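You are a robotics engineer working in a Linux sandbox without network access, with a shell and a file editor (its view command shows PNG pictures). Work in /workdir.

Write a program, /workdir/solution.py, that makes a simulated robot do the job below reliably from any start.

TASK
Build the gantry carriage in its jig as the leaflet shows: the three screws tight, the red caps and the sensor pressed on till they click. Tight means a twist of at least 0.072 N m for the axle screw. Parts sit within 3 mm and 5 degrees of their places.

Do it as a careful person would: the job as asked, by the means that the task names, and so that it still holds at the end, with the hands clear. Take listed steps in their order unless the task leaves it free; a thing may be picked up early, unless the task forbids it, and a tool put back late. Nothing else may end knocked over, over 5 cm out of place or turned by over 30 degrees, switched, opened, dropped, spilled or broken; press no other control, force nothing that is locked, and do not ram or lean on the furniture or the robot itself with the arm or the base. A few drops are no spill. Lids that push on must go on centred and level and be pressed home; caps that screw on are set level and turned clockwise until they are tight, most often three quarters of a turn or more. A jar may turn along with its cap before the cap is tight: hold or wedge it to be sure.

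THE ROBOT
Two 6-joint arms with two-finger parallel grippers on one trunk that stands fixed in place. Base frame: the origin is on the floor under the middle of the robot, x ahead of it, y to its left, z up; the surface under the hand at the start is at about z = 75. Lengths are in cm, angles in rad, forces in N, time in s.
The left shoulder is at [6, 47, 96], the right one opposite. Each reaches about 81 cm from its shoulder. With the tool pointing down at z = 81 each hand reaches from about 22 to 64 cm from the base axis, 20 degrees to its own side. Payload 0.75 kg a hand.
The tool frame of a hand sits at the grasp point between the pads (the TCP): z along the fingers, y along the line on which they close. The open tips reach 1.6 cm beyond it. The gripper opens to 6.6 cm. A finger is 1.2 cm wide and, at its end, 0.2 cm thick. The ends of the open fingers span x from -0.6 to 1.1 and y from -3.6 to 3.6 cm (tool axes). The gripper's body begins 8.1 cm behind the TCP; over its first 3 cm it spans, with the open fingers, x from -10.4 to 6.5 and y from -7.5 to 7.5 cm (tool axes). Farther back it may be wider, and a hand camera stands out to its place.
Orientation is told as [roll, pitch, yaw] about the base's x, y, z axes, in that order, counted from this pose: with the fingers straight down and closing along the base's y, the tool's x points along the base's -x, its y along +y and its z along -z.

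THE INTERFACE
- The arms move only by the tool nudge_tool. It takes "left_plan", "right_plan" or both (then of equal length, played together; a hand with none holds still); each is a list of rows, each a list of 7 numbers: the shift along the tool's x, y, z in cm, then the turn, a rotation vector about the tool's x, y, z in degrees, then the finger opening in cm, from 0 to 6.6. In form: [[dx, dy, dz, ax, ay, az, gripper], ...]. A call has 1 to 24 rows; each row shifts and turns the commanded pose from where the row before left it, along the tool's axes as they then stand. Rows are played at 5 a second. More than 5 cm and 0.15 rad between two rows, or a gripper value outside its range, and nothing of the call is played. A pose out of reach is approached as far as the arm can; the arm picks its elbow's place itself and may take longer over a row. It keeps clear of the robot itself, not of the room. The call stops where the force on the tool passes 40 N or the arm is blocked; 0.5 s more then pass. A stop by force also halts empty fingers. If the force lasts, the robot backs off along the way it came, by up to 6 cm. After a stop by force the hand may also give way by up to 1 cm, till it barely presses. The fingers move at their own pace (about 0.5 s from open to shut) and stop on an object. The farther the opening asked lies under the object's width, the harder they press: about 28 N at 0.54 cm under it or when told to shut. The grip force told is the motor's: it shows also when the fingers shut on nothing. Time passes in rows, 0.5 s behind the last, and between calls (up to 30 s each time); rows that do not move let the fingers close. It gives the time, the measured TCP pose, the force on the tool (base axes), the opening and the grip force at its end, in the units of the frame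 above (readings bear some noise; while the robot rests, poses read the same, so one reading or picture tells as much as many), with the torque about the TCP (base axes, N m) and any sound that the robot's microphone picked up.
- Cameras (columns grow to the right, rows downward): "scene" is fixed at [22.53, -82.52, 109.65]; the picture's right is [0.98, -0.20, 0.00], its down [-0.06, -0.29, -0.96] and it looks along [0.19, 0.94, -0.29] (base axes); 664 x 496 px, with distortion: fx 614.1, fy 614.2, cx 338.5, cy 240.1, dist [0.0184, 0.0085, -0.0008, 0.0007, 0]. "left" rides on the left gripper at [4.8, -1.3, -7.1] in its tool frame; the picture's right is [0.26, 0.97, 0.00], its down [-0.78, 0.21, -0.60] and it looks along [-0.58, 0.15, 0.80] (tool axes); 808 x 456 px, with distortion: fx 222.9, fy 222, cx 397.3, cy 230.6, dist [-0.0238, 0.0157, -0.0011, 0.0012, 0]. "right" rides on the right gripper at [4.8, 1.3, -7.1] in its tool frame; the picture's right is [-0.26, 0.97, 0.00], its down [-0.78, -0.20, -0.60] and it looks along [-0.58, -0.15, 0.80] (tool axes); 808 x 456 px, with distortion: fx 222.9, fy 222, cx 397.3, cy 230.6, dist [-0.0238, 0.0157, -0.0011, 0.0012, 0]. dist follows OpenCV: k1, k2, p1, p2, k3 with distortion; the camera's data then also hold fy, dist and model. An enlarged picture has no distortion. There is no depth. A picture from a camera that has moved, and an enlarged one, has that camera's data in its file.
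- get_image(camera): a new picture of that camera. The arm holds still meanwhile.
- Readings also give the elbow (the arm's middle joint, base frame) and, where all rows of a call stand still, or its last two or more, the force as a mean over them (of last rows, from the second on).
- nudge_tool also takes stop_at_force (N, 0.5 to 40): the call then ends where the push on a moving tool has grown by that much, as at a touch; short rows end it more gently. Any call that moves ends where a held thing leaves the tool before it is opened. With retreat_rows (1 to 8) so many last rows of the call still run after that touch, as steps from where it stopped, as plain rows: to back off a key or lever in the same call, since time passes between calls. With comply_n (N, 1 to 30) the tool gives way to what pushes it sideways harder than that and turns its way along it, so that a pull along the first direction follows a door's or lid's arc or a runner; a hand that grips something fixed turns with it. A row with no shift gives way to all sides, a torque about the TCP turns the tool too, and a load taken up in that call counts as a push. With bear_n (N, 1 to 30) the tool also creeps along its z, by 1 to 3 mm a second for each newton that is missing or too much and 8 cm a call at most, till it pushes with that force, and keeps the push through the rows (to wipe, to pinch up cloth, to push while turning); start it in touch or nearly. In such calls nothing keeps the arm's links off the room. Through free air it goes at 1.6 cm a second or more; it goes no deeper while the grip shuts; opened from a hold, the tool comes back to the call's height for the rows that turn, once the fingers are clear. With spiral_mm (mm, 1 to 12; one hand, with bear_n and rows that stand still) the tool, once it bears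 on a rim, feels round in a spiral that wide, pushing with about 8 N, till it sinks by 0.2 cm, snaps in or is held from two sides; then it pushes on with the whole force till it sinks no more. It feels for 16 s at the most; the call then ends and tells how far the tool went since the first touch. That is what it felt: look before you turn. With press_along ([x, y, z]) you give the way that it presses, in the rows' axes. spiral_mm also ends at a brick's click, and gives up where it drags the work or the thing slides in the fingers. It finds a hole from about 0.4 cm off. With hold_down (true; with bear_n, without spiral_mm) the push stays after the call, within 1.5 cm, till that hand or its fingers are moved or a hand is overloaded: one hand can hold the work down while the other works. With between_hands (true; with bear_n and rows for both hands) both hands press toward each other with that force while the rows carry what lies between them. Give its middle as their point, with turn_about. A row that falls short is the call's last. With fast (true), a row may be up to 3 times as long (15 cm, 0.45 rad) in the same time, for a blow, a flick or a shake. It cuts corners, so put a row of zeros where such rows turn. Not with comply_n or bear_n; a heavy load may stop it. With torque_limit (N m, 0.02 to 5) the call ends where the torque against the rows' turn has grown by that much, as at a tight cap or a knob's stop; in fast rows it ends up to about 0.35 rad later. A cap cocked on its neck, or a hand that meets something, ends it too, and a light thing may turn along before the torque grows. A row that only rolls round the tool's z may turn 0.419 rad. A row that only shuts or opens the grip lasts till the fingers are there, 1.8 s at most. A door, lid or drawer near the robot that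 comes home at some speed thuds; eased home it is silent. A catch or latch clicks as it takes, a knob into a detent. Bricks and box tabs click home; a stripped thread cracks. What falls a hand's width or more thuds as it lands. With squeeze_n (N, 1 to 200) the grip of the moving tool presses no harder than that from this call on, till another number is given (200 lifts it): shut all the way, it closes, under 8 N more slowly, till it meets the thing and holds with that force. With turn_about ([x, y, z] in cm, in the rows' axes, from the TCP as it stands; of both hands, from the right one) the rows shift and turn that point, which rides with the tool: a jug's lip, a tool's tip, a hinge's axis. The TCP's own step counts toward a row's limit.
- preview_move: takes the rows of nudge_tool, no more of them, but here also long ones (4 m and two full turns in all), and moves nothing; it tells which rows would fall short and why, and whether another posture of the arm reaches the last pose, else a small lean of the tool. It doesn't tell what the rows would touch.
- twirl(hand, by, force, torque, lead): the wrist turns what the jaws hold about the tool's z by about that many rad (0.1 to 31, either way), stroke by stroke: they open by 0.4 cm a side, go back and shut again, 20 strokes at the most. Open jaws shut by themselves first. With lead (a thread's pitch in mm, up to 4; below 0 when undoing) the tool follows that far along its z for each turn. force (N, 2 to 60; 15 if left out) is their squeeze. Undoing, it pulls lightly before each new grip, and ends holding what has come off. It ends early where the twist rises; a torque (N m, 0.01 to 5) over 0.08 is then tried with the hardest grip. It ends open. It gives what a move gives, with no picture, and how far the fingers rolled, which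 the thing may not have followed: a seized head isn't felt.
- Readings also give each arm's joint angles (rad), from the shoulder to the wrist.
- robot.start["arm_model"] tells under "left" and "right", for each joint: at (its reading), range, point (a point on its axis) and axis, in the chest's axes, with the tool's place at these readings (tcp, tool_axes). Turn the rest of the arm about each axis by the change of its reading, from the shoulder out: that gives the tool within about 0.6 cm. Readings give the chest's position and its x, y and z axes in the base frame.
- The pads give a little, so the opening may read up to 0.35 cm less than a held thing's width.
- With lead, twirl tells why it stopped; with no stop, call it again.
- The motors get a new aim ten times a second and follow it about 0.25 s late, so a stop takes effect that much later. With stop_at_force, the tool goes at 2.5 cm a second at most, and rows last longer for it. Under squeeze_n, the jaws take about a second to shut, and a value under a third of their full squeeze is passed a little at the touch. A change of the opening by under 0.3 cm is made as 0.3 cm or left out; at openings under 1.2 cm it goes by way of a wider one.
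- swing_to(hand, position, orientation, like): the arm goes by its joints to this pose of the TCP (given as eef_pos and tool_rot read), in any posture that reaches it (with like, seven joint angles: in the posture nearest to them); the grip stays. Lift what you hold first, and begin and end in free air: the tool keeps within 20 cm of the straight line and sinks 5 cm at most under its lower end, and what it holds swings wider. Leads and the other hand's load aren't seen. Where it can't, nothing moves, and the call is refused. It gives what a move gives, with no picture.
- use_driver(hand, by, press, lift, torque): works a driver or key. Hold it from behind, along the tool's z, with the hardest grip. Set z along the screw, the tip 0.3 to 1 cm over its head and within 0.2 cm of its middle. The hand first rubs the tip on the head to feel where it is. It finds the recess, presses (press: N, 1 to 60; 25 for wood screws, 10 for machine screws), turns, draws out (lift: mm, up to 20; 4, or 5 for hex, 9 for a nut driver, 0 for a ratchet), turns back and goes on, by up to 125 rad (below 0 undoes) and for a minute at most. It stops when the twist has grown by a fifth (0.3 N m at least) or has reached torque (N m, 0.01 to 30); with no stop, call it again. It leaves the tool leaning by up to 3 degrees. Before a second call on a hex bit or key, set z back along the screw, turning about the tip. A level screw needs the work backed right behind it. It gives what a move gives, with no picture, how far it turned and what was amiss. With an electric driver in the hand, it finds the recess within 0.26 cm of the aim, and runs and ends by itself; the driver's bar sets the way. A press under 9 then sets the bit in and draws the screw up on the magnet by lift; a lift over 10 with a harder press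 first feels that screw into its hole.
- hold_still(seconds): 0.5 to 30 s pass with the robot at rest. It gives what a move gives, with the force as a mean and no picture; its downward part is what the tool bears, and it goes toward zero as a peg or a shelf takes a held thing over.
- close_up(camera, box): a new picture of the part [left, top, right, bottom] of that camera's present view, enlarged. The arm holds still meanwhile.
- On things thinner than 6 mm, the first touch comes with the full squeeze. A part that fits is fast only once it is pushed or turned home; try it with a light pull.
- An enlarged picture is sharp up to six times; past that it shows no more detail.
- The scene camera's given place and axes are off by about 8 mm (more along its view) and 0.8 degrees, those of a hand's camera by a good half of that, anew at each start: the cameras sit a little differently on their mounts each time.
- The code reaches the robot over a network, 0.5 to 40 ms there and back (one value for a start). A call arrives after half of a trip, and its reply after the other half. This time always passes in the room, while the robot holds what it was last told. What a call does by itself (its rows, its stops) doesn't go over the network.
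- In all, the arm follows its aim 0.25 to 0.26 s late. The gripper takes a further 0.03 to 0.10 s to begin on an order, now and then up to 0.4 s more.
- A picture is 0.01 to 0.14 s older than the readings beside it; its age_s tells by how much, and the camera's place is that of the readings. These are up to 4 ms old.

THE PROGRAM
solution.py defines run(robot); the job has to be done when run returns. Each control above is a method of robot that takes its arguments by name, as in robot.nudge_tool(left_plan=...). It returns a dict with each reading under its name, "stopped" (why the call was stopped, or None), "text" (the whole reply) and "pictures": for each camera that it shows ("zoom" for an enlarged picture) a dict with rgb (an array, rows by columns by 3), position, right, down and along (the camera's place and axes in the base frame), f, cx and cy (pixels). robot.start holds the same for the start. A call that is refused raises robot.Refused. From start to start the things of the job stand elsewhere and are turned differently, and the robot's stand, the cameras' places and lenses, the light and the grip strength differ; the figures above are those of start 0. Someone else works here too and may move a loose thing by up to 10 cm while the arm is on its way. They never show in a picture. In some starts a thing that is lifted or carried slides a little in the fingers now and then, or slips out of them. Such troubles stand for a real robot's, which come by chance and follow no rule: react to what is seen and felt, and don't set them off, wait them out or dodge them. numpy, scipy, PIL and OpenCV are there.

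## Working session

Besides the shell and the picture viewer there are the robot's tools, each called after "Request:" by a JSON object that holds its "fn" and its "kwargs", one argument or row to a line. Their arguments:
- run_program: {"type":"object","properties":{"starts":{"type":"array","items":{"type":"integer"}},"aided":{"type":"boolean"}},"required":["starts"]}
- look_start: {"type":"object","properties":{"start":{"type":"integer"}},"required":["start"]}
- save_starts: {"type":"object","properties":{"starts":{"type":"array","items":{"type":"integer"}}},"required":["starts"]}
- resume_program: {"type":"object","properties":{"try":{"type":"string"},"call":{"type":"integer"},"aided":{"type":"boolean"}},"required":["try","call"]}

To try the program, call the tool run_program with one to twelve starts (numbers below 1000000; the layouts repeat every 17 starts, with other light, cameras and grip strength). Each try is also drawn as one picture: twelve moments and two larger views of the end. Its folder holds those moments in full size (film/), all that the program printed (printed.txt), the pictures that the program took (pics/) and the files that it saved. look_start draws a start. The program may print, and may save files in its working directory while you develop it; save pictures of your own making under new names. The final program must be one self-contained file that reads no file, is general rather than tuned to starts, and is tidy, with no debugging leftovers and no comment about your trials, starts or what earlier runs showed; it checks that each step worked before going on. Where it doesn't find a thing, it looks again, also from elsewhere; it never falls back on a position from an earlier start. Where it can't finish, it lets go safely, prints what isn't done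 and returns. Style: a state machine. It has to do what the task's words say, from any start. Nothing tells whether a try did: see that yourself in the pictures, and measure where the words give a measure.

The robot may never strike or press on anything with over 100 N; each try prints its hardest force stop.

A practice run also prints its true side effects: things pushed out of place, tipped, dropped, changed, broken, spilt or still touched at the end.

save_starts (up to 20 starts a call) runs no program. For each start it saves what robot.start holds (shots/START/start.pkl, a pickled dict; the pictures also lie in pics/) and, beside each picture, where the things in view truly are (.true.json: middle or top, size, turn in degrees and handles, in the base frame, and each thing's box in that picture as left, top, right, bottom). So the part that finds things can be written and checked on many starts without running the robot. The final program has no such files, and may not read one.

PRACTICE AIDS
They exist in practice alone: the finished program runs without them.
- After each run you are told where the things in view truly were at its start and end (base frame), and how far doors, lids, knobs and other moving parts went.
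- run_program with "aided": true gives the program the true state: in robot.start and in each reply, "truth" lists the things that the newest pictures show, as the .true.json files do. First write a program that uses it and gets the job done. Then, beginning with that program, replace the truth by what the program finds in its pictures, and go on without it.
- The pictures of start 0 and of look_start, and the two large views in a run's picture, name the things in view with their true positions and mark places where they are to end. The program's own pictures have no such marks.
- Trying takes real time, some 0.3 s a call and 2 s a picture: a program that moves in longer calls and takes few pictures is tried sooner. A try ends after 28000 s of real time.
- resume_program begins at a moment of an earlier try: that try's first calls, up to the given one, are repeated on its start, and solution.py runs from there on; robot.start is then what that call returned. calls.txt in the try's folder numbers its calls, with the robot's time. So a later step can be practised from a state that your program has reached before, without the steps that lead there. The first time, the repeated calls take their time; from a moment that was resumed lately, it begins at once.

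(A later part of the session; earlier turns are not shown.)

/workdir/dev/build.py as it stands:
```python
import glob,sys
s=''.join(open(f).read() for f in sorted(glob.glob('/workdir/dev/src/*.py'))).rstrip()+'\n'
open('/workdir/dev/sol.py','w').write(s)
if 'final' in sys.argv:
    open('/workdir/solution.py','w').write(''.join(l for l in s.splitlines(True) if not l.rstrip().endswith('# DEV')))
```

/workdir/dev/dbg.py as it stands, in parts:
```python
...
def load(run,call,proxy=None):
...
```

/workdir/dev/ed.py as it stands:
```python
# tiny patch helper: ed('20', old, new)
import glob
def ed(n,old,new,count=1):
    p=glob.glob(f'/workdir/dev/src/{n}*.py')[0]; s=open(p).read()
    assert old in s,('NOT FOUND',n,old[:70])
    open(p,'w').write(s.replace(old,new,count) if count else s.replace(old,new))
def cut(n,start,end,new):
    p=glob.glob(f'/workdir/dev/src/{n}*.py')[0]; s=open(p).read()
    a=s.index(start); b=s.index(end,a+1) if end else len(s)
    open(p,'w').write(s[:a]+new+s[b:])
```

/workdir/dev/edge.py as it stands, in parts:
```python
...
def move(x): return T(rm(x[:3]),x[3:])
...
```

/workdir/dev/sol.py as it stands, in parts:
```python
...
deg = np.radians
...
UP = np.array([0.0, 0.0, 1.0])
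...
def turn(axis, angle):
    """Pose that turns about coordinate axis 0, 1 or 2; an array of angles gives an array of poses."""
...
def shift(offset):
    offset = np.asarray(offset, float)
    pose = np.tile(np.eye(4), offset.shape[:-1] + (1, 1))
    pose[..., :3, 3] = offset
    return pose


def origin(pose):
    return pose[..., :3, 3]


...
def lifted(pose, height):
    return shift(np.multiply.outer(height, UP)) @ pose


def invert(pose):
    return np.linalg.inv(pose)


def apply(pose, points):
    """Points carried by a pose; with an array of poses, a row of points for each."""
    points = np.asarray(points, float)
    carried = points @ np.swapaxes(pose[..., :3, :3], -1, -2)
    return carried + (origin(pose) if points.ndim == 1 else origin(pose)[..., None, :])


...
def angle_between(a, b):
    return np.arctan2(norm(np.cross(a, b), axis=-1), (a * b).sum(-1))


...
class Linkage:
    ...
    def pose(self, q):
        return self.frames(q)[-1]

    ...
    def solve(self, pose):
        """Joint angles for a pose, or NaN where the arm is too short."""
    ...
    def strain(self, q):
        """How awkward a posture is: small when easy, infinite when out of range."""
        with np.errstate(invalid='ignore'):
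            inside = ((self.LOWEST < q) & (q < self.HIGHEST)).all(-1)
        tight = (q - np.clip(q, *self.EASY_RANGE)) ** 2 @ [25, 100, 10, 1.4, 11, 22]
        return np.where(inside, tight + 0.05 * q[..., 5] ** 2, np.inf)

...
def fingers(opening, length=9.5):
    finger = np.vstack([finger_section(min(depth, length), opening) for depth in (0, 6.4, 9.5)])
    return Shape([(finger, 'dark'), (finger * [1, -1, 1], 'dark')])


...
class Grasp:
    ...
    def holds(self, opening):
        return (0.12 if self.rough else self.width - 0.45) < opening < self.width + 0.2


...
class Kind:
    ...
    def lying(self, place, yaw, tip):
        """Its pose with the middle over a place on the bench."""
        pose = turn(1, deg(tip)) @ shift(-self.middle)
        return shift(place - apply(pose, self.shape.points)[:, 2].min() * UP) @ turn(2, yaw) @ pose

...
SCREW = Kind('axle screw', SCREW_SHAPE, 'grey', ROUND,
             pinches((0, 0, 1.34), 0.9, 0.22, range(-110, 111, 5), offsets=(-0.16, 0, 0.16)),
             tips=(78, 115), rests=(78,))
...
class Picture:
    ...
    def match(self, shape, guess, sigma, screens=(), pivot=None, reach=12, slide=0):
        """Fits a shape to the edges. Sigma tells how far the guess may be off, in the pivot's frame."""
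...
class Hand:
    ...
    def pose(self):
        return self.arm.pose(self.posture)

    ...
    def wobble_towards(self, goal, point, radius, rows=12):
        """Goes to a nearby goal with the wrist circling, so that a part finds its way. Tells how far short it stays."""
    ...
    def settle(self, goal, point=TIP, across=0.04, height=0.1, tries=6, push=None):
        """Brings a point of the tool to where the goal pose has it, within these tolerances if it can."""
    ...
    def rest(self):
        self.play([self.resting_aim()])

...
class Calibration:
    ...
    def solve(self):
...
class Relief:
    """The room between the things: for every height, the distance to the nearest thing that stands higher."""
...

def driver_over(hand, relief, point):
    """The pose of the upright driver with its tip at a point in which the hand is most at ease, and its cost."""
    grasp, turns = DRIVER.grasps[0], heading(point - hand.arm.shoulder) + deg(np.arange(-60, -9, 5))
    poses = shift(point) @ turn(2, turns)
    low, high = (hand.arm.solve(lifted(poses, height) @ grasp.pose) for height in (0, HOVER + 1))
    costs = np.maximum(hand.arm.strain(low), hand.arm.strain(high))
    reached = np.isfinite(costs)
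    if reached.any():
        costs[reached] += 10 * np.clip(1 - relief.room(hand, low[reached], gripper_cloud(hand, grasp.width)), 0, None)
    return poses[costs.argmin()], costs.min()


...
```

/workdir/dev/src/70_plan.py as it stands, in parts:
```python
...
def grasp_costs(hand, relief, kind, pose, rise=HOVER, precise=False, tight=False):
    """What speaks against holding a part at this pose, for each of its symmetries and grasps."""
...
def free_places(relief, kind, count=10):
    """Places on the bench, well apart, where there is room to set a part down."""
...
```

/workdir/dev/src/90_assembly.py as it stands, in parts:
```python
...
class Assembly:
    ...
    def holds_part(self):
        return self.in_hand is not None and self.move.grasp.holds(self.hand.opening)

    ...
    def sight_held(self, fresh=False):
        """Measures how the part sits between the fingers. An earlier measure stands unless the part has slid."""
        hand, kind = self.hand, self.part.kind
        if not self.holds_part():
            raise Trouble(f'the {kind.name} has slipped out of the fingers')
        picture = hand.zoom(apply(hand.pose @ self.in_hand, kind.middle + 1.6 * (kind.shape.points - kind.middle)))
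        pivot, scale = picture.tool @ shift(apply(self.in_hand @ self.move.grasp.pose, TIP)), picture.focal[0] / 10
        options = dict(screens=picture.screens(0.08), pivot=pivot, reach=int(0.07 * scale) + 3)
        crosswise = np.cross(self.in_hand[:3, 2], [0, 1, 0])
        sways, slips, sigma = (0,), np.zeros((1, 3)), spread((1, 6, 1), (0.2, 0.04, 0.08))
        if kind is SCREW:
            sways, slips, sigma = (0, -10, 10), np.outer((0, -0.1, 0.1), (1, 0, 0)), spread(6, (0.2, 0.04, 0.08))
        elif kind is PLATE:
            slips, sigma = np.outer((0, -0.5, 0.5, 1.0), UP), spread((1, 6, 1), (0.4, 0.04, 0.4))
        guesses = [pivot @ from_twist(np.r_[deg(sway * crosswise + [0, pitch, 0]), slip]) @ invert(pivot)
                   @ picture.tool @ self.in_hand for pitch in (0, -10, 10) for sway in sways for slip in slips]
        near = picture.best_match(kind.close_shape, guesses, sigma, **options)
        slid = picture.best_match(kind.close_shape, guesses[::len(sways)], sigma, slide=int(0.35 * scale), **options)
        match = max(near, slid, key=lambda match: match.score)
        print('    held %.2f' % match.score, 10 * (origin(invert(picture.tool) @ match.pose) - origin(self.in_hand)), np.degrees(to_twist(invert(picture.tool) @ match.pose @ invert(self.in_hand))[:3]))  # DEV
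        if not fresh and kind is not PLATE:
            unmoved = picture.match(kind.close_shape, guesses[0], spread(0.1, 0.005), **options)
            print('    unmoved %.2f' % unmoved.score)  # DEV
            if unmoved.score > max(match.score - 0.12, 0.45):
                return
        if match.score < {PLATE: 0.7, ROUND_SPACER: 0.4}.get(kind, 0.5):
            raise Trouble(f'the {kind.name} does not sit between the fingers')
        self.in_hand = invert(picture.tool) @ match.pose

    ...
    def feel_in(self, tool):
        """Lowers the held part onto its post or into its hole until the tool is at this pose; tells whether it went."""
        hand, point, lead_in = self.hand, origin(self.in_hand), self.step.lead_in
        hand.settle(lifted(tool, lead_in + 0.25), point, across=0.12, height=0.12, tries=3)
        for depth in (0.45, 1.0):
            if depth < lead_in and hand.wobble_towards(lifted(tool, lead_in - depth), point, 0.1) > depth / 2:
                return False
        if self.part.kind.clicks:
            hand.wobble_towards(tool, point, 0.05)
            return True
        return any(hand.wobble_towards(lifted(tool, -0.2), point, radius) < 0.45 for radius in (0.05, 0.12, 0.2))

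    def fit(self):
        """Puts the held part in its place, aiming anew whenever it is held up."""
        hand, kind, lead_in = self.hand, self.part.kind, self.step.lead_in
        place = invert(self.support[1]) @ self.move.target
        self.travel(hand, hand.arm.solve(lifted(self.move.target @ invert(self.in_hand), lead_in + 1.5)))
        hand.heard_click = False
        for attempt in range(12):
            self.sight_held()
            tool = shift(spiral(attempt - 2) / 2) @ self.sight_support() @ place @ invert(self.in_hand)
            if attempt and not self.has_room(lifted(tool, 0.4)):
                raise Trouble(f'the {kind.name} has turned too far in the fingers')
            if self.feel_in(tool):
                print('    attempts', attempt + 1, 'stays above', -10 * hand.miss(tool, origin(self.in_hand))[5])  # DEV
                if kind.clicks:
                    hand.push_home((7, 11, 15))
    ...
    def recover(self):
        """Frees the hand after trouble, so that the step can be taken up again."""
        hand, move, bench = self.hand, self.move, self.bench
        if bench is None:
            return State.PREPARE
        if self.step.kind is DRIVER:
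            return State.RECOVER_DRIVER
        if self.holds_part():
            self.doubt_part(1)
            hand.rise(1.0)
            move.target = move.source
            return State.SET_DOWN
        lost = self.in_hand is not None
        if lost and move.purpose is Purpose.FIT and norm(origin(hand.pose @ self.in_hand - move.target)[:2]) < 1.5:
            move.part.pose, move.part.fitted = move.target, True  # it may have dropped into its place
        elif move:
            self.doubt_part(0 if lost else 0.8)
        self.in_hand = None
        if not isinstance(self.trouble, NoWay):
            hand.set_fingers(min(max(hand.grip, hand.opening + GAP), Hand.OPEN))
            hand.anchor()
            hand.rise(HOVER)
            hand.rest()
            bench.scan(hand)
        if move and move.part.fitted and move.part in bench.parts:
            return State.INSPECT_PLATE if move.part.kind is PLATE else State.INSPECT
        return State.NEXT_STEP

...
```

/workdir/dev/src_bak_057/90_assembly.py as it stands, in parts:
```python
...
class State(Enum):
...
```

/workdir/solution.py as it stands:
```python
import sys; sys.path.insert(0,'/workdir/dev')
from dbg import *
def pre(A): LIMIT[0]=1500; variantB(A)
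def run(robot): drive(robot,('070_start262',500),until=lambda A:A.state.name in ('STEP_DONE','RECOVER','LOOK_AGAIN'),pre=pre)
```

```bash
cd /workdir; sed -n 826,1000p runs/070_start278/log.txt | grep -v "pic #\|      step\|      way" | cut -c1-170 | head -90
```

```text
PLAN call 728 t 851.2 w 1347 axle screw in the front post
    move left axle screw FIT  4.5 [34.97  3.62 75.23] [41.1  -4.09 79.51] tilts [23, 55]
APPROACH call 728 t 851.2 w 1347 
    edges 0.43 [ 1.57 -1.07 -1.49]
    located 0.80 [0.86 1.12 0.  ]
    edges 0.45 [ 0.85 -0.63 -0.43]
    edges 0.35 [ 3.58 -3.02 -4.22]
    located 0.55 [0.29 1.54 0.  ]
    edges 0.37 [ 2.67 -2.37 -2.85]
PICK call 737 t 858.3 w 1357 
    felt -0.34 [ 3.19 -3.28  3.37]
    gripped 0.81 [-1.14  0.12  0.5 ]
    held 0.45 [-2.74  2.25 -2.76] [ -2.91 -10.43  -7.7 ]
axle screw in the front post: the axle screw does not sit between the fingers
RECOVER call 748 t 867.0 w 1367 
SET_DOWN call 749 t 869.2 w 1369 
NEXT_STEP call 758 t 877.3 w 1378 
PLAN call 758 t 877.3 w 1378 axle screw in the front post
    move left axle screw FIT  6.9 [35.38  3.37 75.23] [41.1  -4.09 79.51] tilts [23, 55]
APPROACH call 758 t 877.3 w 1378 
    edges 0.48 [ 3.64 -2.31 -4.6 ]
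    located 0.83 [1.72 1.46 0.  ]
    edges 0.48 [ 3.37 -2.21 -4.31]
    edges 0.37 [ 4.69 -2.6  -4.8 ]
    located 0.46 [-0.08  1.52  0.  ]
    edges 0.33 [ 1.81 -0.82 -1.91]
PICK call 765 t 882.0 w 1386 
    felt -0.33 [ 1.04 -2.42  3.32]
    gripped 0.78 [-0.29 -0.37  0.59]
    held 0.47 [-2.74 -0.25 -0.63] [ 0.67 -5.56  1.98]
axle screw in the front post: the axle screw does not sit between the fingers
RECOVER call 775 t 890.1 w 1396 
SET_DOWN call 776 t 892.3 w 1398 
NEXT_STEP call 784 t 900.0 w 1407 
PLAN call 784 t 900.0 w 1407 axle screw in the front post
    move left axle screw FIT  8.2 [35.59  3.74 75.23] [41.1  -4.09 79.51] tilts [48, 30]
APPROACH call 784 t 900.0 w 1410 
    edges 0.37 [ 3.91 -1.61 -1.95]
    located 0.42 [-0.74  0.65  0.  ]
    edges 0.35 [-2.17  1.32  1.76]
NEXT_STEP call 789 t 905.1 w 1419 
PLAN call 789 t 905.1 w 1419 axle screw in the front post
    move left axle screw FIT  8.6 [35.59  3.74 75.23] [41.1  -4.09 79.51] tilts [33, 45]
APPROACH call 789 t 905.1 w 1421 
    edges 0.24 [-0.03 -1.02 -2.47]
    located 0.59 [-2.13  1.13  0.  ]
    edges 0.28 [ 1.08 -0.87  1.69]
    lies otherwise 0.64 0.59
NEXT_STEP call 794 t 915.8 w 1430 
PLAN call 794 t 915.8 w 1431 axle screw in the front post
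    move left axle screw FIT  3.5 [35.29  5.43 75.23] [41.1  -4.09 79.51] tilts [33, 45]
APPROACH call 794 t 915.8 w 1431 
    edges 0.35 [ 3.38  4.07 -4.59]
    located 0.75 [-2.    0.04  0.  ]
    edges 0.35 [ 3.48  5.25 -5.57]
    edges 0.37 [ 1.77  3.71 -2.44]
    located 0.67 [-1.51  0.96  0.  ]
    edges 0.36 [ 0.32  0.53 -0.87]
PICK call 802 t 928.3 w 1445 
    felt -0.29 [ 1.25 -2.01  2.89]
    gripped 0.78 [ 0.19 -1.29  0.43]
    held 0.35 [-3.26  1.9  -2.72] [ -3.39 -14.89  -7.6 ]
axle screw in the front post: the axle screw does not sit between the fingers
RECOVER call 814 t 938.1 w 1456 
SET_DOWN call 815 t 940.3 w 1458 
NEXT_STEP call 824 t 948.6 w 1466 
PLAN call 824 t 948.6 w 1467 axle screw in the front post
    move right axle screw FIT  5.7 [34.79  5.9  75.23] [41.1  -4.09 79.51] tilts [23, 55]
APPROACH call 824 t 948.6 w 1467 
    edges 0.35 [ 1.71  1.58 -3.51]
    located 0.83 [ 1.51 -1.04  0.  ]
    edges 0.34 [ 2.02  2.02 -4.08]
NEXT_STEP call 830 t 960.0 w 1478 
PLAN call 830 t 960.0 w 1478 axle screw in the front post
    move right axle screw FIT  5.1 [35.01  5.23 75.23] [41.1  -4.09 79.51] tilts [23, 55]
APPROACH call 830 t 960.0 w 1478 
    edges 0.40 [ 3.3   2.28 -4.5 ]
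    located 0.83 [1.56 1.92 0.  ]
    edges 0.40 [ 3.81  2.55 -4.93]
    edges 0.35 [ 1.13  0.88 -1.01]
    located 0.79 [ 0.93 -1.7   0.  ]
    edges 0.34 [0.53 0.33 0.03]
PICK call 838 t 965.8 w 1489 
    felt -0.24 [0.44 1.61 2.43]
    gripped 0.78 [ 0.73 -2.02  0.56]
    held 0.43 [-1.   -2.05 -3.13] [  1.43 -12.62   8.79]
axle screw in the front post: the axle screw does not sit between the fingers
RECOVER call 848 t 974.0 w 1500 
SET_DOWN call 849 t 976.1 w 1502 
NEXT_STEP call 858 t 984.3 w 1512 
```

```bash
cd /workdir; cat > dev/t95.py <<'E'
import glob
S=[]
for f in sorted(glob.glob('runs/06[4-9]_start*/log.txt')+glob.glob('runs/070_start*/log.txt')):
    mv=''
    if '278' in f: continue
    for l in open(f):
        if l.startswith('    move '): mv=l
        if l.startswith('    held') and 'screw' in mv: S.append((float(l.split()[1]),f[5:17]))
print(len(S),sorted(S)[:15])
E
python3 dev/t95.py; cd dev; python3 - <<'E'
from ed import *
ed('90','''        return self.in_hand is not None and self.move.grasp.holds(self.hand.opening)''','''        return self.in_hand is not None and not self.hand.grip and self.move.grasp.holds(self.hand.opening)''')
ed('90','''            return True
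        return any(hand.wobble_towards(lifted(tool, -0.2), point, radius) < 0.45 for radius in (0.05, 0.12, 0.2))
''','''            return True
        if self.part.kind is SCREW:
            return self.ease_screw_in(tool)
        return any(hand.wobble_towards(lifted(tool, -0.2), point, radius) < 0.45 for radius in (0.05, 0.12, 0.2))

    def ease_screw_in(self, tool):
        """Takes a screw as deep as the fingertips can go over the plate, and leaves it there free of strain."""
        hand, point = self.hand, origin(self.in_hand)
        lowest = max(PLATE_TOP - apply(invert(self.in_hand), fingers(hand.opening).points)[:, 2].min(), -0.15)
        print('    lowest %.2f' % lowest)  # DEV
        if not any(hand.wobble_towards(lifted(tool, lowest), point, radius) < 0.25 - min(lowest, 0)
                   for radius in (0.05, 0.12)):
            return False
        hand.settle(lifted(tool, lowest + 0.15), point, across=0.06, height=0.08, tries=4, push=0)
        hand.rest()
        return True
''')
ed('90','''        if match.score < {PLATE: 0.7, ROUND_SPACER: 0.4}.get(kind, 0.5):''','''        if match.score < {PLATE: 0.7, SCREW: 0.57, ROUND_SPACER: 0.4}.get(kind, 0.5):''')
ed('90','''            move.target = move.source
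            return State.SET_DOWN
''','''            move.target = move.source
            if self.part.kind is SCREW and self.visits[State.RECOVER] % 2 == 0:  # it may have stood on its head
                move.target = toppling(move)
            return State.SET_DOWN
''')
ed('70','''def driver_over(hand''','''def toppling(move):
    """The pose in which to let go of a move's part so that it falls over, however it was standing."""
    tool = move.source @ move.grasp.pose
    tilted = [tool @ shift(TIP) @ turn(1, deg(angle)) @ shift(-TIP) for angle in (-55, 55)]
    return lifted(min(tilted, key=lambda pose: pose[2, 2]), 0.9) @ invert(move.grasp.pose)


def driver_over(hand''')
E
grep -n "hand.grip\b\|\.grip =" src/90_assembly.py | head -30
```

```text
268 [(0.56, '068_start254'), (0.62, '064_start237'), (0.64, '068_start242'), (0.66, '068_start250'), (0.67, '068_start250'), (0.68, '064_start190'), (0.68, '068_start242'), (0.68, '070_start275'), (0.69, '064_start195'), (0.69, '070_start271'), (0.69, '070_start281'), (0.7, '064_start213'), (0.71, '064_start208'), (0.71, '068_start240'), (0.71, '068_start251')]
54:        surface = gripper_cloud(hand, max(hand.grip, hand.opening))
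75:        return self.in_hand is not None and not self.hand.grip and self.move.grasp.holds(self.hand.opening)
108:                      - apply(tool, fingers(hand.grip, 0.3).points)[:, 2].min())
145:        hand.payload, hand.grip, self.in_hand, self.move = 0.0, Hand.OPEN, None, None
296:        self.hand.grip = move.grasp.width + GAP
446:        self.hand, hand.grip, hand.heard_click = hand, opening, False
455:        hand.grip = 3.5
528:        self.hand, hand.grip = hand, Hand.OPEN
673:            hand.set_fingers(min(max(hand.grip, hand.opening + GAP), Hand.OPEN))
```

```bash
cd /workdir/dev; sed -i 's/SCREW: 0.57, ROUND/SCREW: 0.55, ROUND/' src/90_assembly.py; cd ..; dev/rs 070_start262 500 "A.step.name.startswith('taking') or A.state.name in ('RECOVER','LOOK_AGAIN')" "LIMIT[0]=1500; trace_release(A)"
```

```text
(no output)
```

Request:
{"fn": "resume_program", "kwargs": {
  "try": "070_start262",
  "call": 500
}}

```text
start 262: the program ran to its end; ended at 685 s after 78 calls; force stops 0; side effects: none; picture: runs/075_start262/film.png
truly, at the start (base frame, cm): round spacer middle [27.1, 2.2, 75.5], turned 119.0 degrees; round spacer middle [56.4, 29.0, 75.5], turned -1.0 degrees; hexagon spacer middle [52.9, 12.8, 75.5], turned -88.0 degrees; round spacer middle [56.9, 33.7, 75.5], turned -107.0 degrees; round spacer middle [48.8, 34.8, 75.5], turned -19.0 degrees; hexagon spacer middle [48.2, -4.6, 75.5], turned 109.0 degrees; guide wheel middle [52.4, 23.4, 75.5], turned 45.0 degrees; guide wheel middle [55.8, -8.0, 75.5], turned -102.0 degrees; guide wheel middle [39.8, 35.1, 75.5], turned 111.0 degrees; tool plate middle [35.1, 22.2, 76.6], turned -98.0 degrees; belt idler middle [28.1, 10.6, 75.7], turned 122.0 degrees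; belt idler middle [50.1, -10.5, 75.7], turned 78.0 degrees; axle screw middle [57.2, 7.6, 75.3], turned -50.0 degrees; axle screw middle [28.7, -11.0, 75.3], turned -27.0 degrees; axle screw middle [40.6, -32.4, 75.3], turned 95.0 degrees; idler cap middle [23.5, 3.5, 75.5], turned 110.0 degrees
truly, at the end (base frame, cm): round spacer middle [43.2, -3.3, 76.9], turned -59.0 degrees; round spacer middle [43.1, -3.4, 79.0], turned -158.0 degrees; hexagon spacer middle [35.9, 0.8, 76.9], turned -30.0 degrees; guide wheel middle [43.1, -3.4, 77.9], turned 143.0 degrees; guide wheel middle [36.0, 0.9, 77.9], turned -107.0 degrees; guide wheel middle [43.2, 5.0, 77.9], turned -173.0 degrees; tool plate middle [39.6, 0.9, 81.0], turned -90.0 degrees; belt idler middle [28.1, 10.6, 75.7], turned 122.0 degrees; belt idler middle [50.1, -10.5, 75.7], turned 78.0 degrees; axle screw middle [43.2, 5.0, 80.3], turned 46.0 degrees; axle screw middle [36.0, 0.8, 80.3], turned 147.0 degrees; axle screw middle [43.1, -3.4, 80.3], turned -76.0 degrees; idler cap middle [23.5, 3.5, 75.5], turned 110.0 degrees; idler cap middle [36.4, -23.3, 75.5], turned 18.0 degrees; home sensor middle [52.9, -0.2, 75.8], turned -173.0 degrees; axle plate middle [39.6, 0.8, 77.7], turned -90.0 degrees
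truly, parts that move: way bar (green end pushed in: it drives in; red: o slides from -5 (shut) to 5 (open) mm: 5 at the start, 5 to 5 on the way, 5 at the end; electric cross screwdriver shaft turns from 0 (shut) to 360 (open) degrees: -0 at the start, -0 to -0 on the way, -0 at the end
left 10 TAKE_DRIVER calls 578 cpu 9 wall 171 recov 0 | NEXT_STEP call 578 t 684.6 w 171
```

Request:
{"fn": "resume_program", "kwargs": {
  "try": "070_start262",
  "call": 500
}}

```text
start 262: the program ran to its end; ended at 702 s after 94 calls; force stops 0; side effects: none; picture: runs/076_start262/film.png
truly, at the start (base frame, cm): round spacer middle [27.1, 2.2, 75.5], turned 119.0 degrees; round spacer middle [56.4, 29.0, 75.5], turned -1.0 degrees; hexagon spacer middle [52.9, 12.8, 75.5], turned -88.0 degrees; round spacer middle [56.9, 33.7, 75.5], turned -107.0 degrees; round spacer middle [48.8, 34.8, 75.5], turned -19.0 degrees; hexagon spacer middle [48.2, -4.6, 75.5], turned 109.0 degrees; guide wheel middle [52.4, 23.4, 75.5], turned 45.0 degrees; guide wheel middle [55.8, -8.0, 75.5], turned -102.0 degrees; guide wheel middle [39.8, 35.1, 75.5], turned 111.0 degrees; tool plate middle [35.1, 22.2, 76.6], turned -98.0 degrees; belt idler middle [28.1, 10.6, 75.7], turned 122.0 degrees; belt idler middle [50.1, -10.5, 75.7], turned 78.0 degrees; axle screw middle [57.2, 7.6, 75.3], turned -50.0 degrees; axle screw middle [28.7, -11.0, 75.3], turned -27.0 degrees; axle screw middle [40.6, -32.4, 75.3], turned 95.0 degrees; idler cap middle [23.5, 3.5, 75.5], turned 110.0 degrees
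truly, at the end (base frame, cm): round spacer middle [43.1, -3.3, 76.9], turned -59.0 degrees; round spacer middle [43.1, -3.4, 79.0], turned -158.0 degrees; hexagon spacer middle [35.9, 0.8, 76.9], turned -29.0 degrees; guide wheel middle [43.1, -3.4, 77.9], turned 143.0 degrees; guide wheel middle [35.9, 0.8, 77.9], turned -107.0 degrees; guide wheel middle [43.1, 5.0, 77.9], turned -173.0 degrees; tool plate middle [39.5, 0.8, 81.0], turned -90.0 degrees; belt idler middle [28.1, 10.6, 75.7], turned 122.0 degrees; belt idler middle [50.1, -10.5, 75.7], turned 78.0 degrees; axle screw middle [43.1, 5.0, 80.3], turned 46.0 degrees; axle screw middle [36.0, 0.8, 80.3], turned 149.0 degrees; axle screw middle [43.1, -3.4, 80.3], turned -68.0 degrees; idler cap middle [23.5, 3.5, 75.5], turned 110.0 degrees; idler cap middle [36.4, -23.3, 75.5], turned 18.0 degrees; home sensor middle [52.9, -0.2, 75.8], turned -173.0 degrees; axle plate middle [39.5, 0.8, 77.7], turned -90.0 degrees
truly, parts that move: way bar (green end pushed in: it drives in; red: o slides from -5 (shut) to 5 (open) mm: 5 at the start, 5 to 5 on the way, 5 at the end; electric cross screwdriver shaft turns from 0 (shut) to 360 (open) degrees: -0 at the start, -0 to -0 on the way, -0 at the end
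left 10 TAKE_DRIVER calls 594 cpu 11 wall 244 recov 0 | NEXT_STEP call 594 t 701.9 w 244
```

```bash
cd /workdir; for r in 075 076; do awk '/^FIT/{p=1} /^(STEP_DONE|RECOVER)/{p=0; print} p' runs/${r}_start262/log.txt | grep -v "pic #\|  way" | head -60 | cut -c1-160; done
```

```text
FIT call 500 t 0 w 0 
    held 0.97 [-0.57 -0.47  0.79] [-0.17 -0.43  1.41]
    unmoved 0.92
    support 0.92 [ 0.24 -0.27  0.12] [-0.14 -0.02  0.  ]
      step [-0.07  1.14  1.43] [ 0.37 -0.   -0.04] None [-2.8 -3.3  3. ]
      step [1.43 0.15 0.46] [ 0.02 -0.01 -0.34] None [ 0.7  2.  -0.5]
      step [-1.45  0.12  0.46] [0.06 0.14 0.25] None [ 4.3  1.9 -1.9]
      wobble [-0.5  -0.92 -1.8 ] [-0.12  0.11 -0.22] [-3.9 -4.1  4.7]
    lowest 0.20
      wobble [-0.57 -1.18 -2.  ] [-0.02 -0.15 -0.12] [ 0.9  1.1 -2.9]
      step [ 0.12 -0.62 -0.46] [ 0.12 -0.31 -0.35] 0 [ 1.   1.3 -1.6]
      step [ 0.12 -0.95 -0.46] [ 0.12 -0.31 -0.35] 0 [ 0.3  1.4 -2. ]
    attempts 1 stays above 3.69340673458197
    before opening 0.78 [-1.3 -0.5 -3. ] [0.03, -0.04, -0.02]
    after opening 1.78 [-1.59 -1.29 -2.27] moved [-0.22 -0.23 -0.14]
INSPECT call 515 t 621.5 w 70 
    support 0.94 [0.27 0.43 0.88] [ 0.08 -0.1  -0.01]
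    head 0.96 [-0.   -0.09 -0.02]
STEP_DONE call 518 t 622.3 w 72 
FIT call 565 t 667.5 w 119 
    held 0.95 [-0.4   0.44  0.09] [-1.32 -1.22 -1.66]
    unmoved 0.96
    support 0.93 [ 0.42  0.   -0.07] [-0.1  -0.08 -0.25]
      step [ 0.9   0.44 -0.27] [-0.01 -0.71 -0.08] None [ -2.8 -10.1   1.6]
      wobble [0.29 0.35 0.85] [-0.02 -0.36  0.21] [-0.8  2.5  5.8]
    lowest -0.05
      wobble [ 0.22  0.34 -1.2 ] [-0.19 -0.16  0.08] [1.5 8.2 2.1]
    attempts 1 stays above 0.7833614052387361
    before opening 0.78 [-2.5 -5.2 -1.1] [0.08, -0.02, 0.1]
    after opening 1.78 [-1.05 -4.4  -1.23] moved [-0.   0.1  0.1]
INSPECT call 575 t 683.8 w 169 
    support 0.95 [ 0.43 -0.05 -0.13] [-0.05  0.   -0.3 ]
    head 0.93 [-0.02 -0.05 -0.06]
STEP_DONE call 578 t 684.6 w 171 
FIT call 500 t 0 w 0 
    held 0.96 [-0.55 -0.46  0.76] [ 0.04 -0.39  1.25]
    unmoved 0.93
    support 0.92 [0.32 0.02 1.26] [ 0.1  -0.    0.02]
      step [1.65 0.29 1.15] [ 0.35 -0.22 -0.24] None [-4.5 -2.3  3.9]
      step [0.54 0.25 1.42] [ 0.31  0.05 -0.05] None [ 2.   1.1 -2. ]
      step [ 0.71 -0.76  0.05] [-0.1   0.1  -0.31] None [ 1.4  1.3 -1.4]
      wobble [-1.88 -3.29 -5.53] [-0.33  0.52  0.11] [-5.  -3.4  5.6]
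    held 0.97 [-0.58 -0.45  0.75] [-0.67 -0.61  1.66]
    unmoved 0.92
    support 0.93 [0.54 0.07 0.66] [ 0.   -0.11 -0.14]
    room [2.61]
      step [-1.3  -0.37 -0.47] [0.16 0.36 0.34] None [1.4 0.4 2.4]
      step [1.44 0.14 0.56] [ 0.65 -0.25 -0.12] None [-3.7 -1.6 -1.1]
      step [-0.62 -0.8  -0.92] [0.31 0.1  0.21] None [-0.7 -1.3 -0.6]
      wobble [-1.57 -2.23 -5.67] [-0.76  0.29 -0.26] [-4.1 -3.6  7.8]
    held 0.94 [-1.2  -0.44 -0.37] [ 0.95 -5.77  0.37]
    unmoved 0.59
    support 0.91 [0.65 0.31 0.76] [ 0.04 -0.13  0.02]
    room [2.15]
      step [-2.68  0.21 -1.63] [0.58 0.91 0.19] None [1.1 1.3 2.5]
      step [1.61 0.95 1.74] [ 0.81 -0.43  0.01] None [-5.7 -3.4  2.9]
      step [ 0.09 -0.02  0.02] [0.33 0.01 0.15] None [ 1.5  1.4 -1.2]
      wobble [-0.53 -0.5  -0.64] [-0.11  0.12  0.37] [-2.4 -3.2  6.1]
    lowest 0.12
      wobble [-0.42 -0.49 -1.02] [-0.08 -0.09  0.54] [ 2.5  0.2 -1.4]
    attempts 3 stays above 2.2362743510653615
    before opening 0.78 [-1.3 -0.5 -1.5] [-0.07, -0.01, -0.11]
    after opening 1.78 [-0.4  -0.64 -0.88] moved [ 0.41 -0.08  0.33]
INSPECT call 529 t 636.4 w 135 
    support 0.93 [0.13 0.31 0.74] [ 0.14  0.01 -0.27]
    head 0.98 [ 0.04 -0.1  -0.01]
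STEP_DONE call 532 t 637.1 w 137 
FIT call 578 t 681.8 w 183 
    held 0.94 [-0.12  0.43  0.23] [-1.22  0.   -1.62]
    unmoved 0.94
    support 0.96 [0.12 0.21 0.11] [ 0.04 -0.04 -0.28]
      step [0.19 0.07 2.63] [-0.42 -0.19 -0.42] None [-2.5 -7.1  1.8]
      step [ 0.15 -0.12  0.35] [-0.3  -0.32 -0.19] None [-0.4 -2.4 -1.3]
      wobble [-0.06  0.86  1.3 ] [ 0.04 -0.25  0.26] [0.2 5.  5.9]
    lowest -0.05
      wobble [ 0.02  0.98 -0.77] [ 0.2  -0.51 -0.01] [-1.6 -2.8 -0.9]
      step [0.18 0.91 0.19] [ 0.21 -0.4   0.11] 0 [-2.4 -6.6 -0.8]
      step [0.2  1.23 0.21] [ 0.11 -0.44  0.21] 0 [-1.2  0.8  0.3]
    attempts 1 stays above 2.580981541726004
    before opening 0.78 [-2.7 -9.   1.6] [0.11, -0.03, -0.01]
    after opening 1.78 [-3.04 -8.38  0.23] moved [-0.01 -0.05  0.91]
INSPECT call 591 t 701.1 w 242 
    support 0.93 [ 0.   -0.47 -0.1 ] [-0.05 -0.19 -0.19]
    head 0.90 [-0.01 -0.04 -0.01]
STEP_DONE call 594 t 701.9 w 244 
```

```bash
cd /workdir; cat solution.py; ls runs | tail -3; grep -n "ease_screw_in" -A12 dev/src/90_assembly.py | tail -16
```

```text
import sys; sys.path.insert(0,'/workdir/dev')
from dbg import *
def pre(A): LIMIT[0]=1500; trace_release(A)
def run(robot): drive(robot,('070_start262',500),until=lambda A:A.step.name.startswith('taking') or A.state.name in ('RECOVER','LOOK_AGAIN'),pre=pre)
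074_start262
075_start262
076_start262
404:            return self.ease_screw_in(tool)
405-        return any(hand.wobble_towards(lifted(tool, -0.2), point, radius) < 0.45 for radius in (0.05, 0.12, 0.2))
406-
407:    def ease_screw_in(self, tool):
408-        """Takes a screw as deep as the fingertips can go over the plate, and leaves it there free of strain."""
409-        hand, point = self.hand, origin(self.in_hand)
410-        lowest = max(PLATE_TOP - apply(invert(self.in_hand), fingers(hand.opening).points)[:, 2].min(), -0.15)
411-        print('    lowest %.2f' % lowest)  # DEV
412-        if not any(hand.wobble_towards(lifted(tool, lowest), point, radius) < 0.25 - min(lowest, 0)
413-                   for radius in (0.05, 0.12)):
414-            return False
415-        hand.settle(lifted(tool, lowest + 0.15), point, across=0.06, height=0.08, tries=4, push=0)
416-        hand.rest()
417-        return True
418-
419-    def fit(self):
```

```bash
cd /workdir; sed -i 's/lifted(tool, lowest + 0.15)/lifted(tool, lowest + 0.12)/' dev/src/90_assembly.py; dev/rs 070_start278 748 "A.step.name.startswith('taking') or A.visits[State.RECOVER]>6" "LIMIT[0]=2400; trace_release(A)"
```

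```text
(no output)
```

Request:
{"fn": "resume_program", "kwargs": {
  "try": "070_start278",
  "call": 748
}}

```text
start 278: the program ran to its end; ended at 965 s after 83 calls; force stops 0; side effects: gc screw2 is still touched; picture: runs/077_start278/film.png
truly, at the start (base frame, cm): round spacer middle [30.0, -1.2, 75.5], turned 79.0 degrees; round spacer middle [30.8, -7.9, 75.5], turned -163.0 degrees; hexagon spacer middle [60.8, 8.9, 75.5], turned -99.0 degrees; round spacer middle [37.6, -21.5, 75.5], turned -153.0 degrees; round spacer middle [53.1, 5.7, 75.5], turned 127.0 degrees; hexagon spacer middle [49.7, 35.9, 75.5], turned 32.0 degrees; guide wheel middle [41.7, 32.3, 75.5], turned 21.0 degrees; guide wheel middle [62.5, 15.7, 75.5], turned -15.0 degrees; guide wheel middle [54.6, 28.6, 75.5], turned 142.0 degrees; tool plate middle [36.4, 17.3, 76.6], turned 60.0 degrees; belt idler middle [40.3, -36.2, 75.7], turned -120.0 degrees; belt idler middle [38.9, -30.4, 75.7], turned -173.0 degrees; axle screw middle [54.6, -12.1, 75.3], turned 52.0 degrees; axle screw middle [59.2, -13.1, 75.3], turned 23.0 degrees; axle screw middle [61.6, -0.4, 75.3], turned -38.0 degrees; idler cap middle [56.7, -7.3, 75.5], turned 163.0 degrees
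truly, at the end (base frame, cm): round spacer middle [48.0, 0.0, 76.9], turned -164.0 degrees; round spacer middle [48.0, 0.0, 79.0], turned 1.0 degrees; hexagon spacer middle [40.8, -4.2, 79.0], turned -151.0 degrees; hexagon spacer middle [40.8, -4.2, 76.9], turned -150.0 degrees; guide wheel middle [48.0, 0.0, 77.9], turned -172.0 degrees; guide wheel middle [40.8, -4.2, 77.9], turned -100.0 degrees; tool plate middle [44.4, -4.2, 81.0], turned -90.0 degrees; belt idler middle [31.1, -27.0, 75.7], turned -175.0 degrees; axle screw middle [34.5, 5.1, 81.6], turned 70.0 degrees; axle screw middle [48.1, 0.0, 80.3], turned 74.0 degrees; idler cap middle [56.7, -7.3, 75.5], turned 163.0 degrees; idler cap middle [27.2, -11.1, 75.5], turned -127.0 degrees; home sensor middle [31.5, -16.5, 75.8], turned 109.0 degrees; axle plate middle [44.4, -4.2, 77.7], turned -90.0 degrees; electric cross screwdriver middle [56.4, -25.0, 90.9], turned -90.0 degrees; carriage leaflet middle [78.7, -2.3, 88.3], turned -91.0 degrees
left 11 SET_DOWN calls 831 cpu 15 wall 1252 recov 6 | RECOVER call 830 t 963.4 w 1250
```

```bash
cd /workdir; grep -v "pic #\|  way" runs/077_start278/log.txt | head -90 | cut -c1-160
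```

```text
RECOVER call 748 t 0 w 1152 
SET_DOWN call 749 t 868.5 w 1153 
axle screw in the front post: the left hand cannot get there
RECOVER call 749 t 868.5 w 1154 
SET_DOWN call 750 t 870.0 w 1155 
      step [ 0.3  -0.85 -1.63] [ 0.53  0.06 -0.37] 0 [0.4 0.3 2.4]
      step [ 3.11 -5.74  7.45] [-0.76 -0.57 -0.28] 5 [-3.4  4.2  2.8]
      step [ 0.4  -1.95 -1.06] [-0.2  -0.16 -0.28] 5 [-3.6  7.2 11.6]
      step [-0.42 -0.03 -2.57] [0.18 0.15 0.04] 5 [-0.4  1.7 13.8]
    before opening 0.81 [ 0.3  0.3 -0.1] [0.04, 0.01, -0.04]
    after opening 1.77 [0.26 1.39 0.67] moved [ 0.51  0.5  -0.1 ]
NEXT_STEP call 759 t 878.4 w 1164 
PLAN call 759 t 878.4 w 1164 axle screw in the front post
    move left axle screw FIT  9.4 [35.35  3.41 75.23] [41.1  -4.09 79.51] tilts [23, 55]
APPROACH call 759 t 878.4 w 1166 
    edges 0.50 [ 3.27 -2.63 -4.58]
    located 0.83 [1.15 1.65 0.  ]
    edges 0.49 [ 4.54 -3.24 -6.43]
      step [-0.4   2.56 -2.05] [0.92 0.13 0.13] None [0.8 0.6 3.1]
      step [ 0.88 -1.51  1.54] [-0.2  -0.17 -0.17] None [-2.4  2.4  2.2]
    edges 0.34 [ 3.69 -1.6  -3.14]
    located 0.48 [-0.11  0.97  0.  ]
    edges 0.36 [ 2.8  -1.43 -2.42]
PICK call 767 t 885.3 w 1174 
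      step [ 0.46  0.65 -0.45] [0.41 0.15 0.38] None [-0.9  0.   2.7]
      step [ 1.23 -2.82  5.77] [-0.34 -0.06 -0.22] 5 [0.8 0.5 5.1]
      step [ 1.33 -2.37 -2.3 ] [-0.27  0.03 -0.15] 5 [-3.8  4.1 17.3]
    felt -0.30 [ 1.33 -2.37  3.01]
      step [ 2.21 -2.3   0.8 ] [-0.41  0.06 -0.  ] 0 [-4.2  3.5  2.1]
      step [ 2.23 -1.74  0.15] [-0.19  0.18 -0.08] 0 [-4.2  6.   2.8]
      step [ 0.05 -0.22 -0.65] [-0.15  0.46 -0.12] 1.0000000000000009 [ 0.6 -1.2  4.5]
    before opening 1.8 [ 0.6 -1.2  4.5] [-0.01, 0.03, -0.04]
    after opening 0.78 [ 0.54 -0.92  4.14] moved [-0.41 -0.18 -0.  ]
    gripped 0.78 [0.17 0.17 0.94]
    held 0.46 [-2.05  0.49 -1.57] [  5.73 -12.81  -4.08]
axle screw in the front post: the axle screw does not sit between the fingers
RECOVER call 777 t 893.4 w 1183 
SET_DOWN call 778 t 895.6 w 1186 
axle screw in the front post: the left hand cannot get there
RECOVER call 778 t 895.6 w 1186 
SET_DOWN call 779 t 897.1 w 1187 
      step [ 2.48 -1.91 -0.25] [-0.02 -0.33  0.2 ] 0 [-4.   5.7  2.7]
      step [ 1.76 -5.37  6.92] [-0.9  -0.29 -0.33] 5 [-1.5  4.8  2.2]
      step [-0.83 -0.35 -1.99] [ 0.35  0.63 -0.07] 5 [-0.7  2.7 12.8]
    before opening 0.78 [ 2.6 -2.5 -1.4] [0.03, 0.03, -0.03]
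    after opening 1.8 [ 2.75 -3.18 -1.48] moved [0. 0. 0.]
NEXT_STEP call 787 t 904.8 w 1195 
PLAN call 787 t 904.8 w 1195 axle screw in the front post
    move left axle screw FIT  8.5 [35.6   3.73 75.23] [41.1  -4.09 79.51] tilts [33, 45]
APPROACH call 787 t 904.8 w 1197 
    edges 0.25 [ 0.86  0.08 -3.54]
    located 0.59 [-0.84  2.39  0.  ]
    edges 0.33 [-0.75  0.13 -2.51]
    lies otherwise 0.70 0.59
NEXT_STEP call 792 t 914.1 w 1205 
PLAN call 792 t 914.1 w 1205 axle screw in the front post
    move left axle screw FIT  3.6 [35.29  5.46 75.23] [41.1  -4.09 79.51] tilts [33, 45]
APPROACH call 792 t 914.1 w 1205 
    edges 0.34 [ 2.12  3.21 -3.27]
    located 0.74 [-2.16  0.09  0.  ]
    edges 0.33 [ 2.28  3.33 -3.45]
      step [ 2.02 -0.37  0.39] [-0.2  -0.15  0.28] None [-3.9 10.6  2.8]
      step [0.45 0.75 0.57] [0.16 0.3  0.15] None [ 2.4 -5.3 -1.1]
    edges 0.35 [-1.12 -3.36  2.21]
    located 0.67 [-1.42  0.47  0.  ]
    edges 0.41 [-0.04 -1.5   0.34]
    lies otherwise 0.71 0.67
NEXT_STEP call 801 t 927.1 w 1216 
PLAN call 801 t 927.1 w 1216 axle screw in the front post
    move left axle screw FIT  3.5 [33.93  4.09 75.23] [41.1  -4.09 79.51] tilts [33, 45]
APPROACH call 801 t 927.1 w 1216 
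    edges 0.34 [-1.06 -5.66 -4.5 ]
    located 0.71 [1.45 0.42 0.  ]
    edges 0.34 [-1.12 -3.22 -2.52]
      step [ 0.86 -1.89  1.79] [-0.47  0.16  0.37] None [1.7 0.5 2.3]
    edges 0.37 [-0.16 -0.67 -0.2 ]
    located 0.67 [ 0.83 -0.64  0.  ]
    edges 0.38 [0.49 2.52 1.27]
    lies otherwise 0.72 0.67
NEXT_STEP call 809 t 938.6 w 1227 
PLAN call 809 t 938.6 w 1227 axle screw in the front post
    move right axle screw FIT  3.4 [34.57  5.32 75.23] [41.1  -4.09 79.51] tilts [28, 50]
APPROACH call 809 t 938.6 w 1227 
    edges 0.31 [ 0.72  2.85 -3.02]
    located 0.81 [ 0.05 -1.11  0.  ]
    edges 0.34 [ 1.01  3.53 -3.43]
      step [1.49 0.26 1.91] [ 0.23 -0.31 -0.65] None [-3.4 -6.5  1.5]
    edges 0.42 [ 1.29  4.44 -3.57]
    located 0.74 [ 1.28 -0.8   0.  ]
    edges 0.41 [ 1.47  4.38 -3.61]
```

```bash
cd /workdir/dev; python3 - <<'E'
from ed import *
cut('70','def toppling(move):','def driver_over(hand','''def toppling(bench, move):
    """Where to let go of a held screw aslant, so that it falls over even if it was picked standing on its head."""
    kind, relief = replace(SCREW, folds=2, grasps=[move.grasp]), Relief(bench, move.part)
    poses = [kind.lying(place, deg(yaw), tip)
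             for place, yaw, tip in itertools.product(free_places(relief, kind), range(0, 360, 30), (20, 136))]
    costs = np.array([grasp_costs(move.hand, relief, kind, pose)[:, 0] for pose in poses])
    best, symmetry = np.unravel_index(costs.argmin(), costs.shape)
    return poses[best] @ kind.symmetries[symmetry]


''')
ed('90','''            if self.part.kind is SCREW and self.visits[State.RECOVER] % 2 == 0:  # it may have stood on its head
                move.target = toppling(move)
''','''            if self.part.kind is SCREW and not move.grasp.rough and self.visits[State.RECOVER] % 2 == 0:
                move.target = toppling(bench, move)
''')
E
grep -n "def toppling" -B3 -A14 src/70_plan.py; python3 build.py; python3 - <<'E'
from dbg import *
A=load('070_start278',748); t=time.time(); T=toppling(A.bench,A.move); print(T.round(2),time.time()-t)
tool=T@A.move.grasp.pose; print(tool.round(2), A.hand.arm.solve(tool), np.degrees(angle_between((A.move.source@A.move.grasp.pose)[:3,2],-UP)))
E
cd ..; dev/rs 070_start278 748 "A.step.name.startswith('taking') or A.visits[State.RECOVER]>6" "LIMIT[0]=2400; trace_release(A)"
```

```text
152-    return min(moves, key=lambda move: move.cost)
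153-
154-
155:def toppling(bench, move):
156-    """Where to let go of a held screw aslant, so that it falls over even if it was picked standing on its head."""
157-    kind, relief = replace(SCREW, folds=2, grasps=[move.grasp]), Relief(bench, move.part)
158-    poses = [kind.lying(place, deg(yaw), tip)
159-             for place, yaw, tip in itertools.product(free_places(relief, kind), range(0, 360, 30), (20, 136))]
160-    costs = np.array([grasp_costs(move.hand, relief, kind, pose)[:, 0] for pose in poses])
161-    best, symmetry = np.unravel_index(costs.argmin(), costs.shape)
162-    return poses[best] @ kind.symmetries[symmetry]
163-
164-
165-def driver_over(hand, relief, point):
166-    """The pose of the upright driver with its tip at a point in which the hand is most at ease, and its cost."""
167-    grasp, turns = DRIVER.grasps[0], heading(point - hand.arm.shoulder) + deg(np.arange(-60, -9, 5))
168-    poses = shift(point) @ turn(2, turns)
169-    low, high = (hand.arm.solve(lifted(poses, height) @ grasp.pose) for height in (0, HOVER + 1))
[[ 0.47  0.87 -0.17 28.64]
 [-0.81  0.5   0.3  22.91]
 [ 0.34  0.    0.94 75.07]
 [ 0.    0.    0.    1.  ]] 0.49934935569763184
[[-0.41  0.87 -0.29 28.97]
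 [ 0.71  0.5   0.5  22.32]
 [ 0.57  0.   -0.82 77.28]
 [ 0.    0.    0.    1.  ]] [ 0.88  0.7   1.66 -0.1   1.38 -0.12] 23.00000000000001
```

Request:
{"fn": "resume_program", "kwargs": {
  "try": "070_start278",
  "call": 748
}}

```text
start 278: the program ran to its end; ended at 942 s after 73 calls; force stops 0; side effects: none; picture: runs/078_start278/film.png
truly, at the start (base frame, cm): round spacer middle [30.0, -1.2, 75.5], turned 79.0 degrees; round spacer middle [30.8, -7.9, 75.5], turned -163.0 degrees; hexagon spacer middle [60.8, 8.9, 75.5], turned -99.0 degrees; round spacer middle [37.6, -21.5, 75.5], turned -153.0 degrees; round spacer middle [53.1, 5.7, 75.5], turned 127.0 degrees; hexagon spacer middle [49.7, 35.9, 75.5], turned 32.0 degrees; guide wheel middle [41.7, 32.3, 75.5], turned 21.0 degrees; guide wheel middle [62.5, 15.7, 75.5], turned -15.0 degrees; guide wheel middle [54.6, 28.6, 75.5], turned 142.0 degrees; tool plate middle [36.4, 17.3, 76.6], turned 60.0 degrees; belt idler middle [40.3, -36.2, 75.7], turned -120.0 degrees; belt idler middle [38.9, -30.4, 75.7], turned -173.0 degrees; axle screw middle [54.6, -12.1, 75.3], turned 52.0 degrees; axle screw middle [59.2, -13.1, 75.3], turned 23.0 degrees; axle screw middle [61.6, -0.4, 75.3], turned -38.0 degrees; idler cap middle [56.7, -7.3, 75.5], turned 163.0 degrees
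truly, at the end (base frame, cm): round spacer middle [48.1, 0.0, 76.9], turned -164.0 degrees; guide wheel middle [48.1, 0.0, 77.9], turned -172.0 degrees; guide wheel middle [40.9, -4.3, 77.9], turned -99.0 degrees; tool plate middle [44.5, -4.2, 81.0], turned -90.0 degrees; belt idler middle [40.3, -36.2, 75.7], turned -120.0 degrees; belt idler middle [31.1, -27.0, 75.7], turned -175.0 degrees; axle screw middle [48.1, -8.4, 80.3], turned -22.0 degrees; axle screw middle [40.9, -4.2, 80.3], turned -134.0 degrees; axle screw middle [48.1, 0.0, 80.3], turned 74.0 degrees; idler cap middle [56.7, -7.3, 75.5], turned 163.0 degrees; idler cap middle [27.2, -11.1, 75.5], turned -127.0 degrees; home sensor middle [31.5, -16.5, 75.8], turned 109.0 degrees; axle plate middle [44.5, -4.2, 77.7], turned -90.0 degrees; way bar (green end pushed in: it drives in; red: o middle [55.9, -25.0, 85.8], slid to 0.5 (shut -0.5, open 0.5); electric cross screwdriver shaft middle [56.5, -25.0, 80.5], turned to -0.0 degrees (shut 0.0, open 360.0); electric cross screwdriver middle [56.4, -25.0, 90.9], turned -90.0 degrees
truly, parts that move: electric cross screwdriver shaft turns from 0 (shut) to 360 (open) degrees: -0 at the start, -0 to -0 on the way, -0 at the end; way bar (green end pushed in: it drives in; red: o slides from -5 (shut) to 5 (open) mm: 5 at the start, 5 to 5 on the way, 5 at the end
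left 10 TAKE_DRIVER calls 821 cpu 9 wall 107 recov 1 | NEXT_STEP call 821 t 941.9 w 107
```

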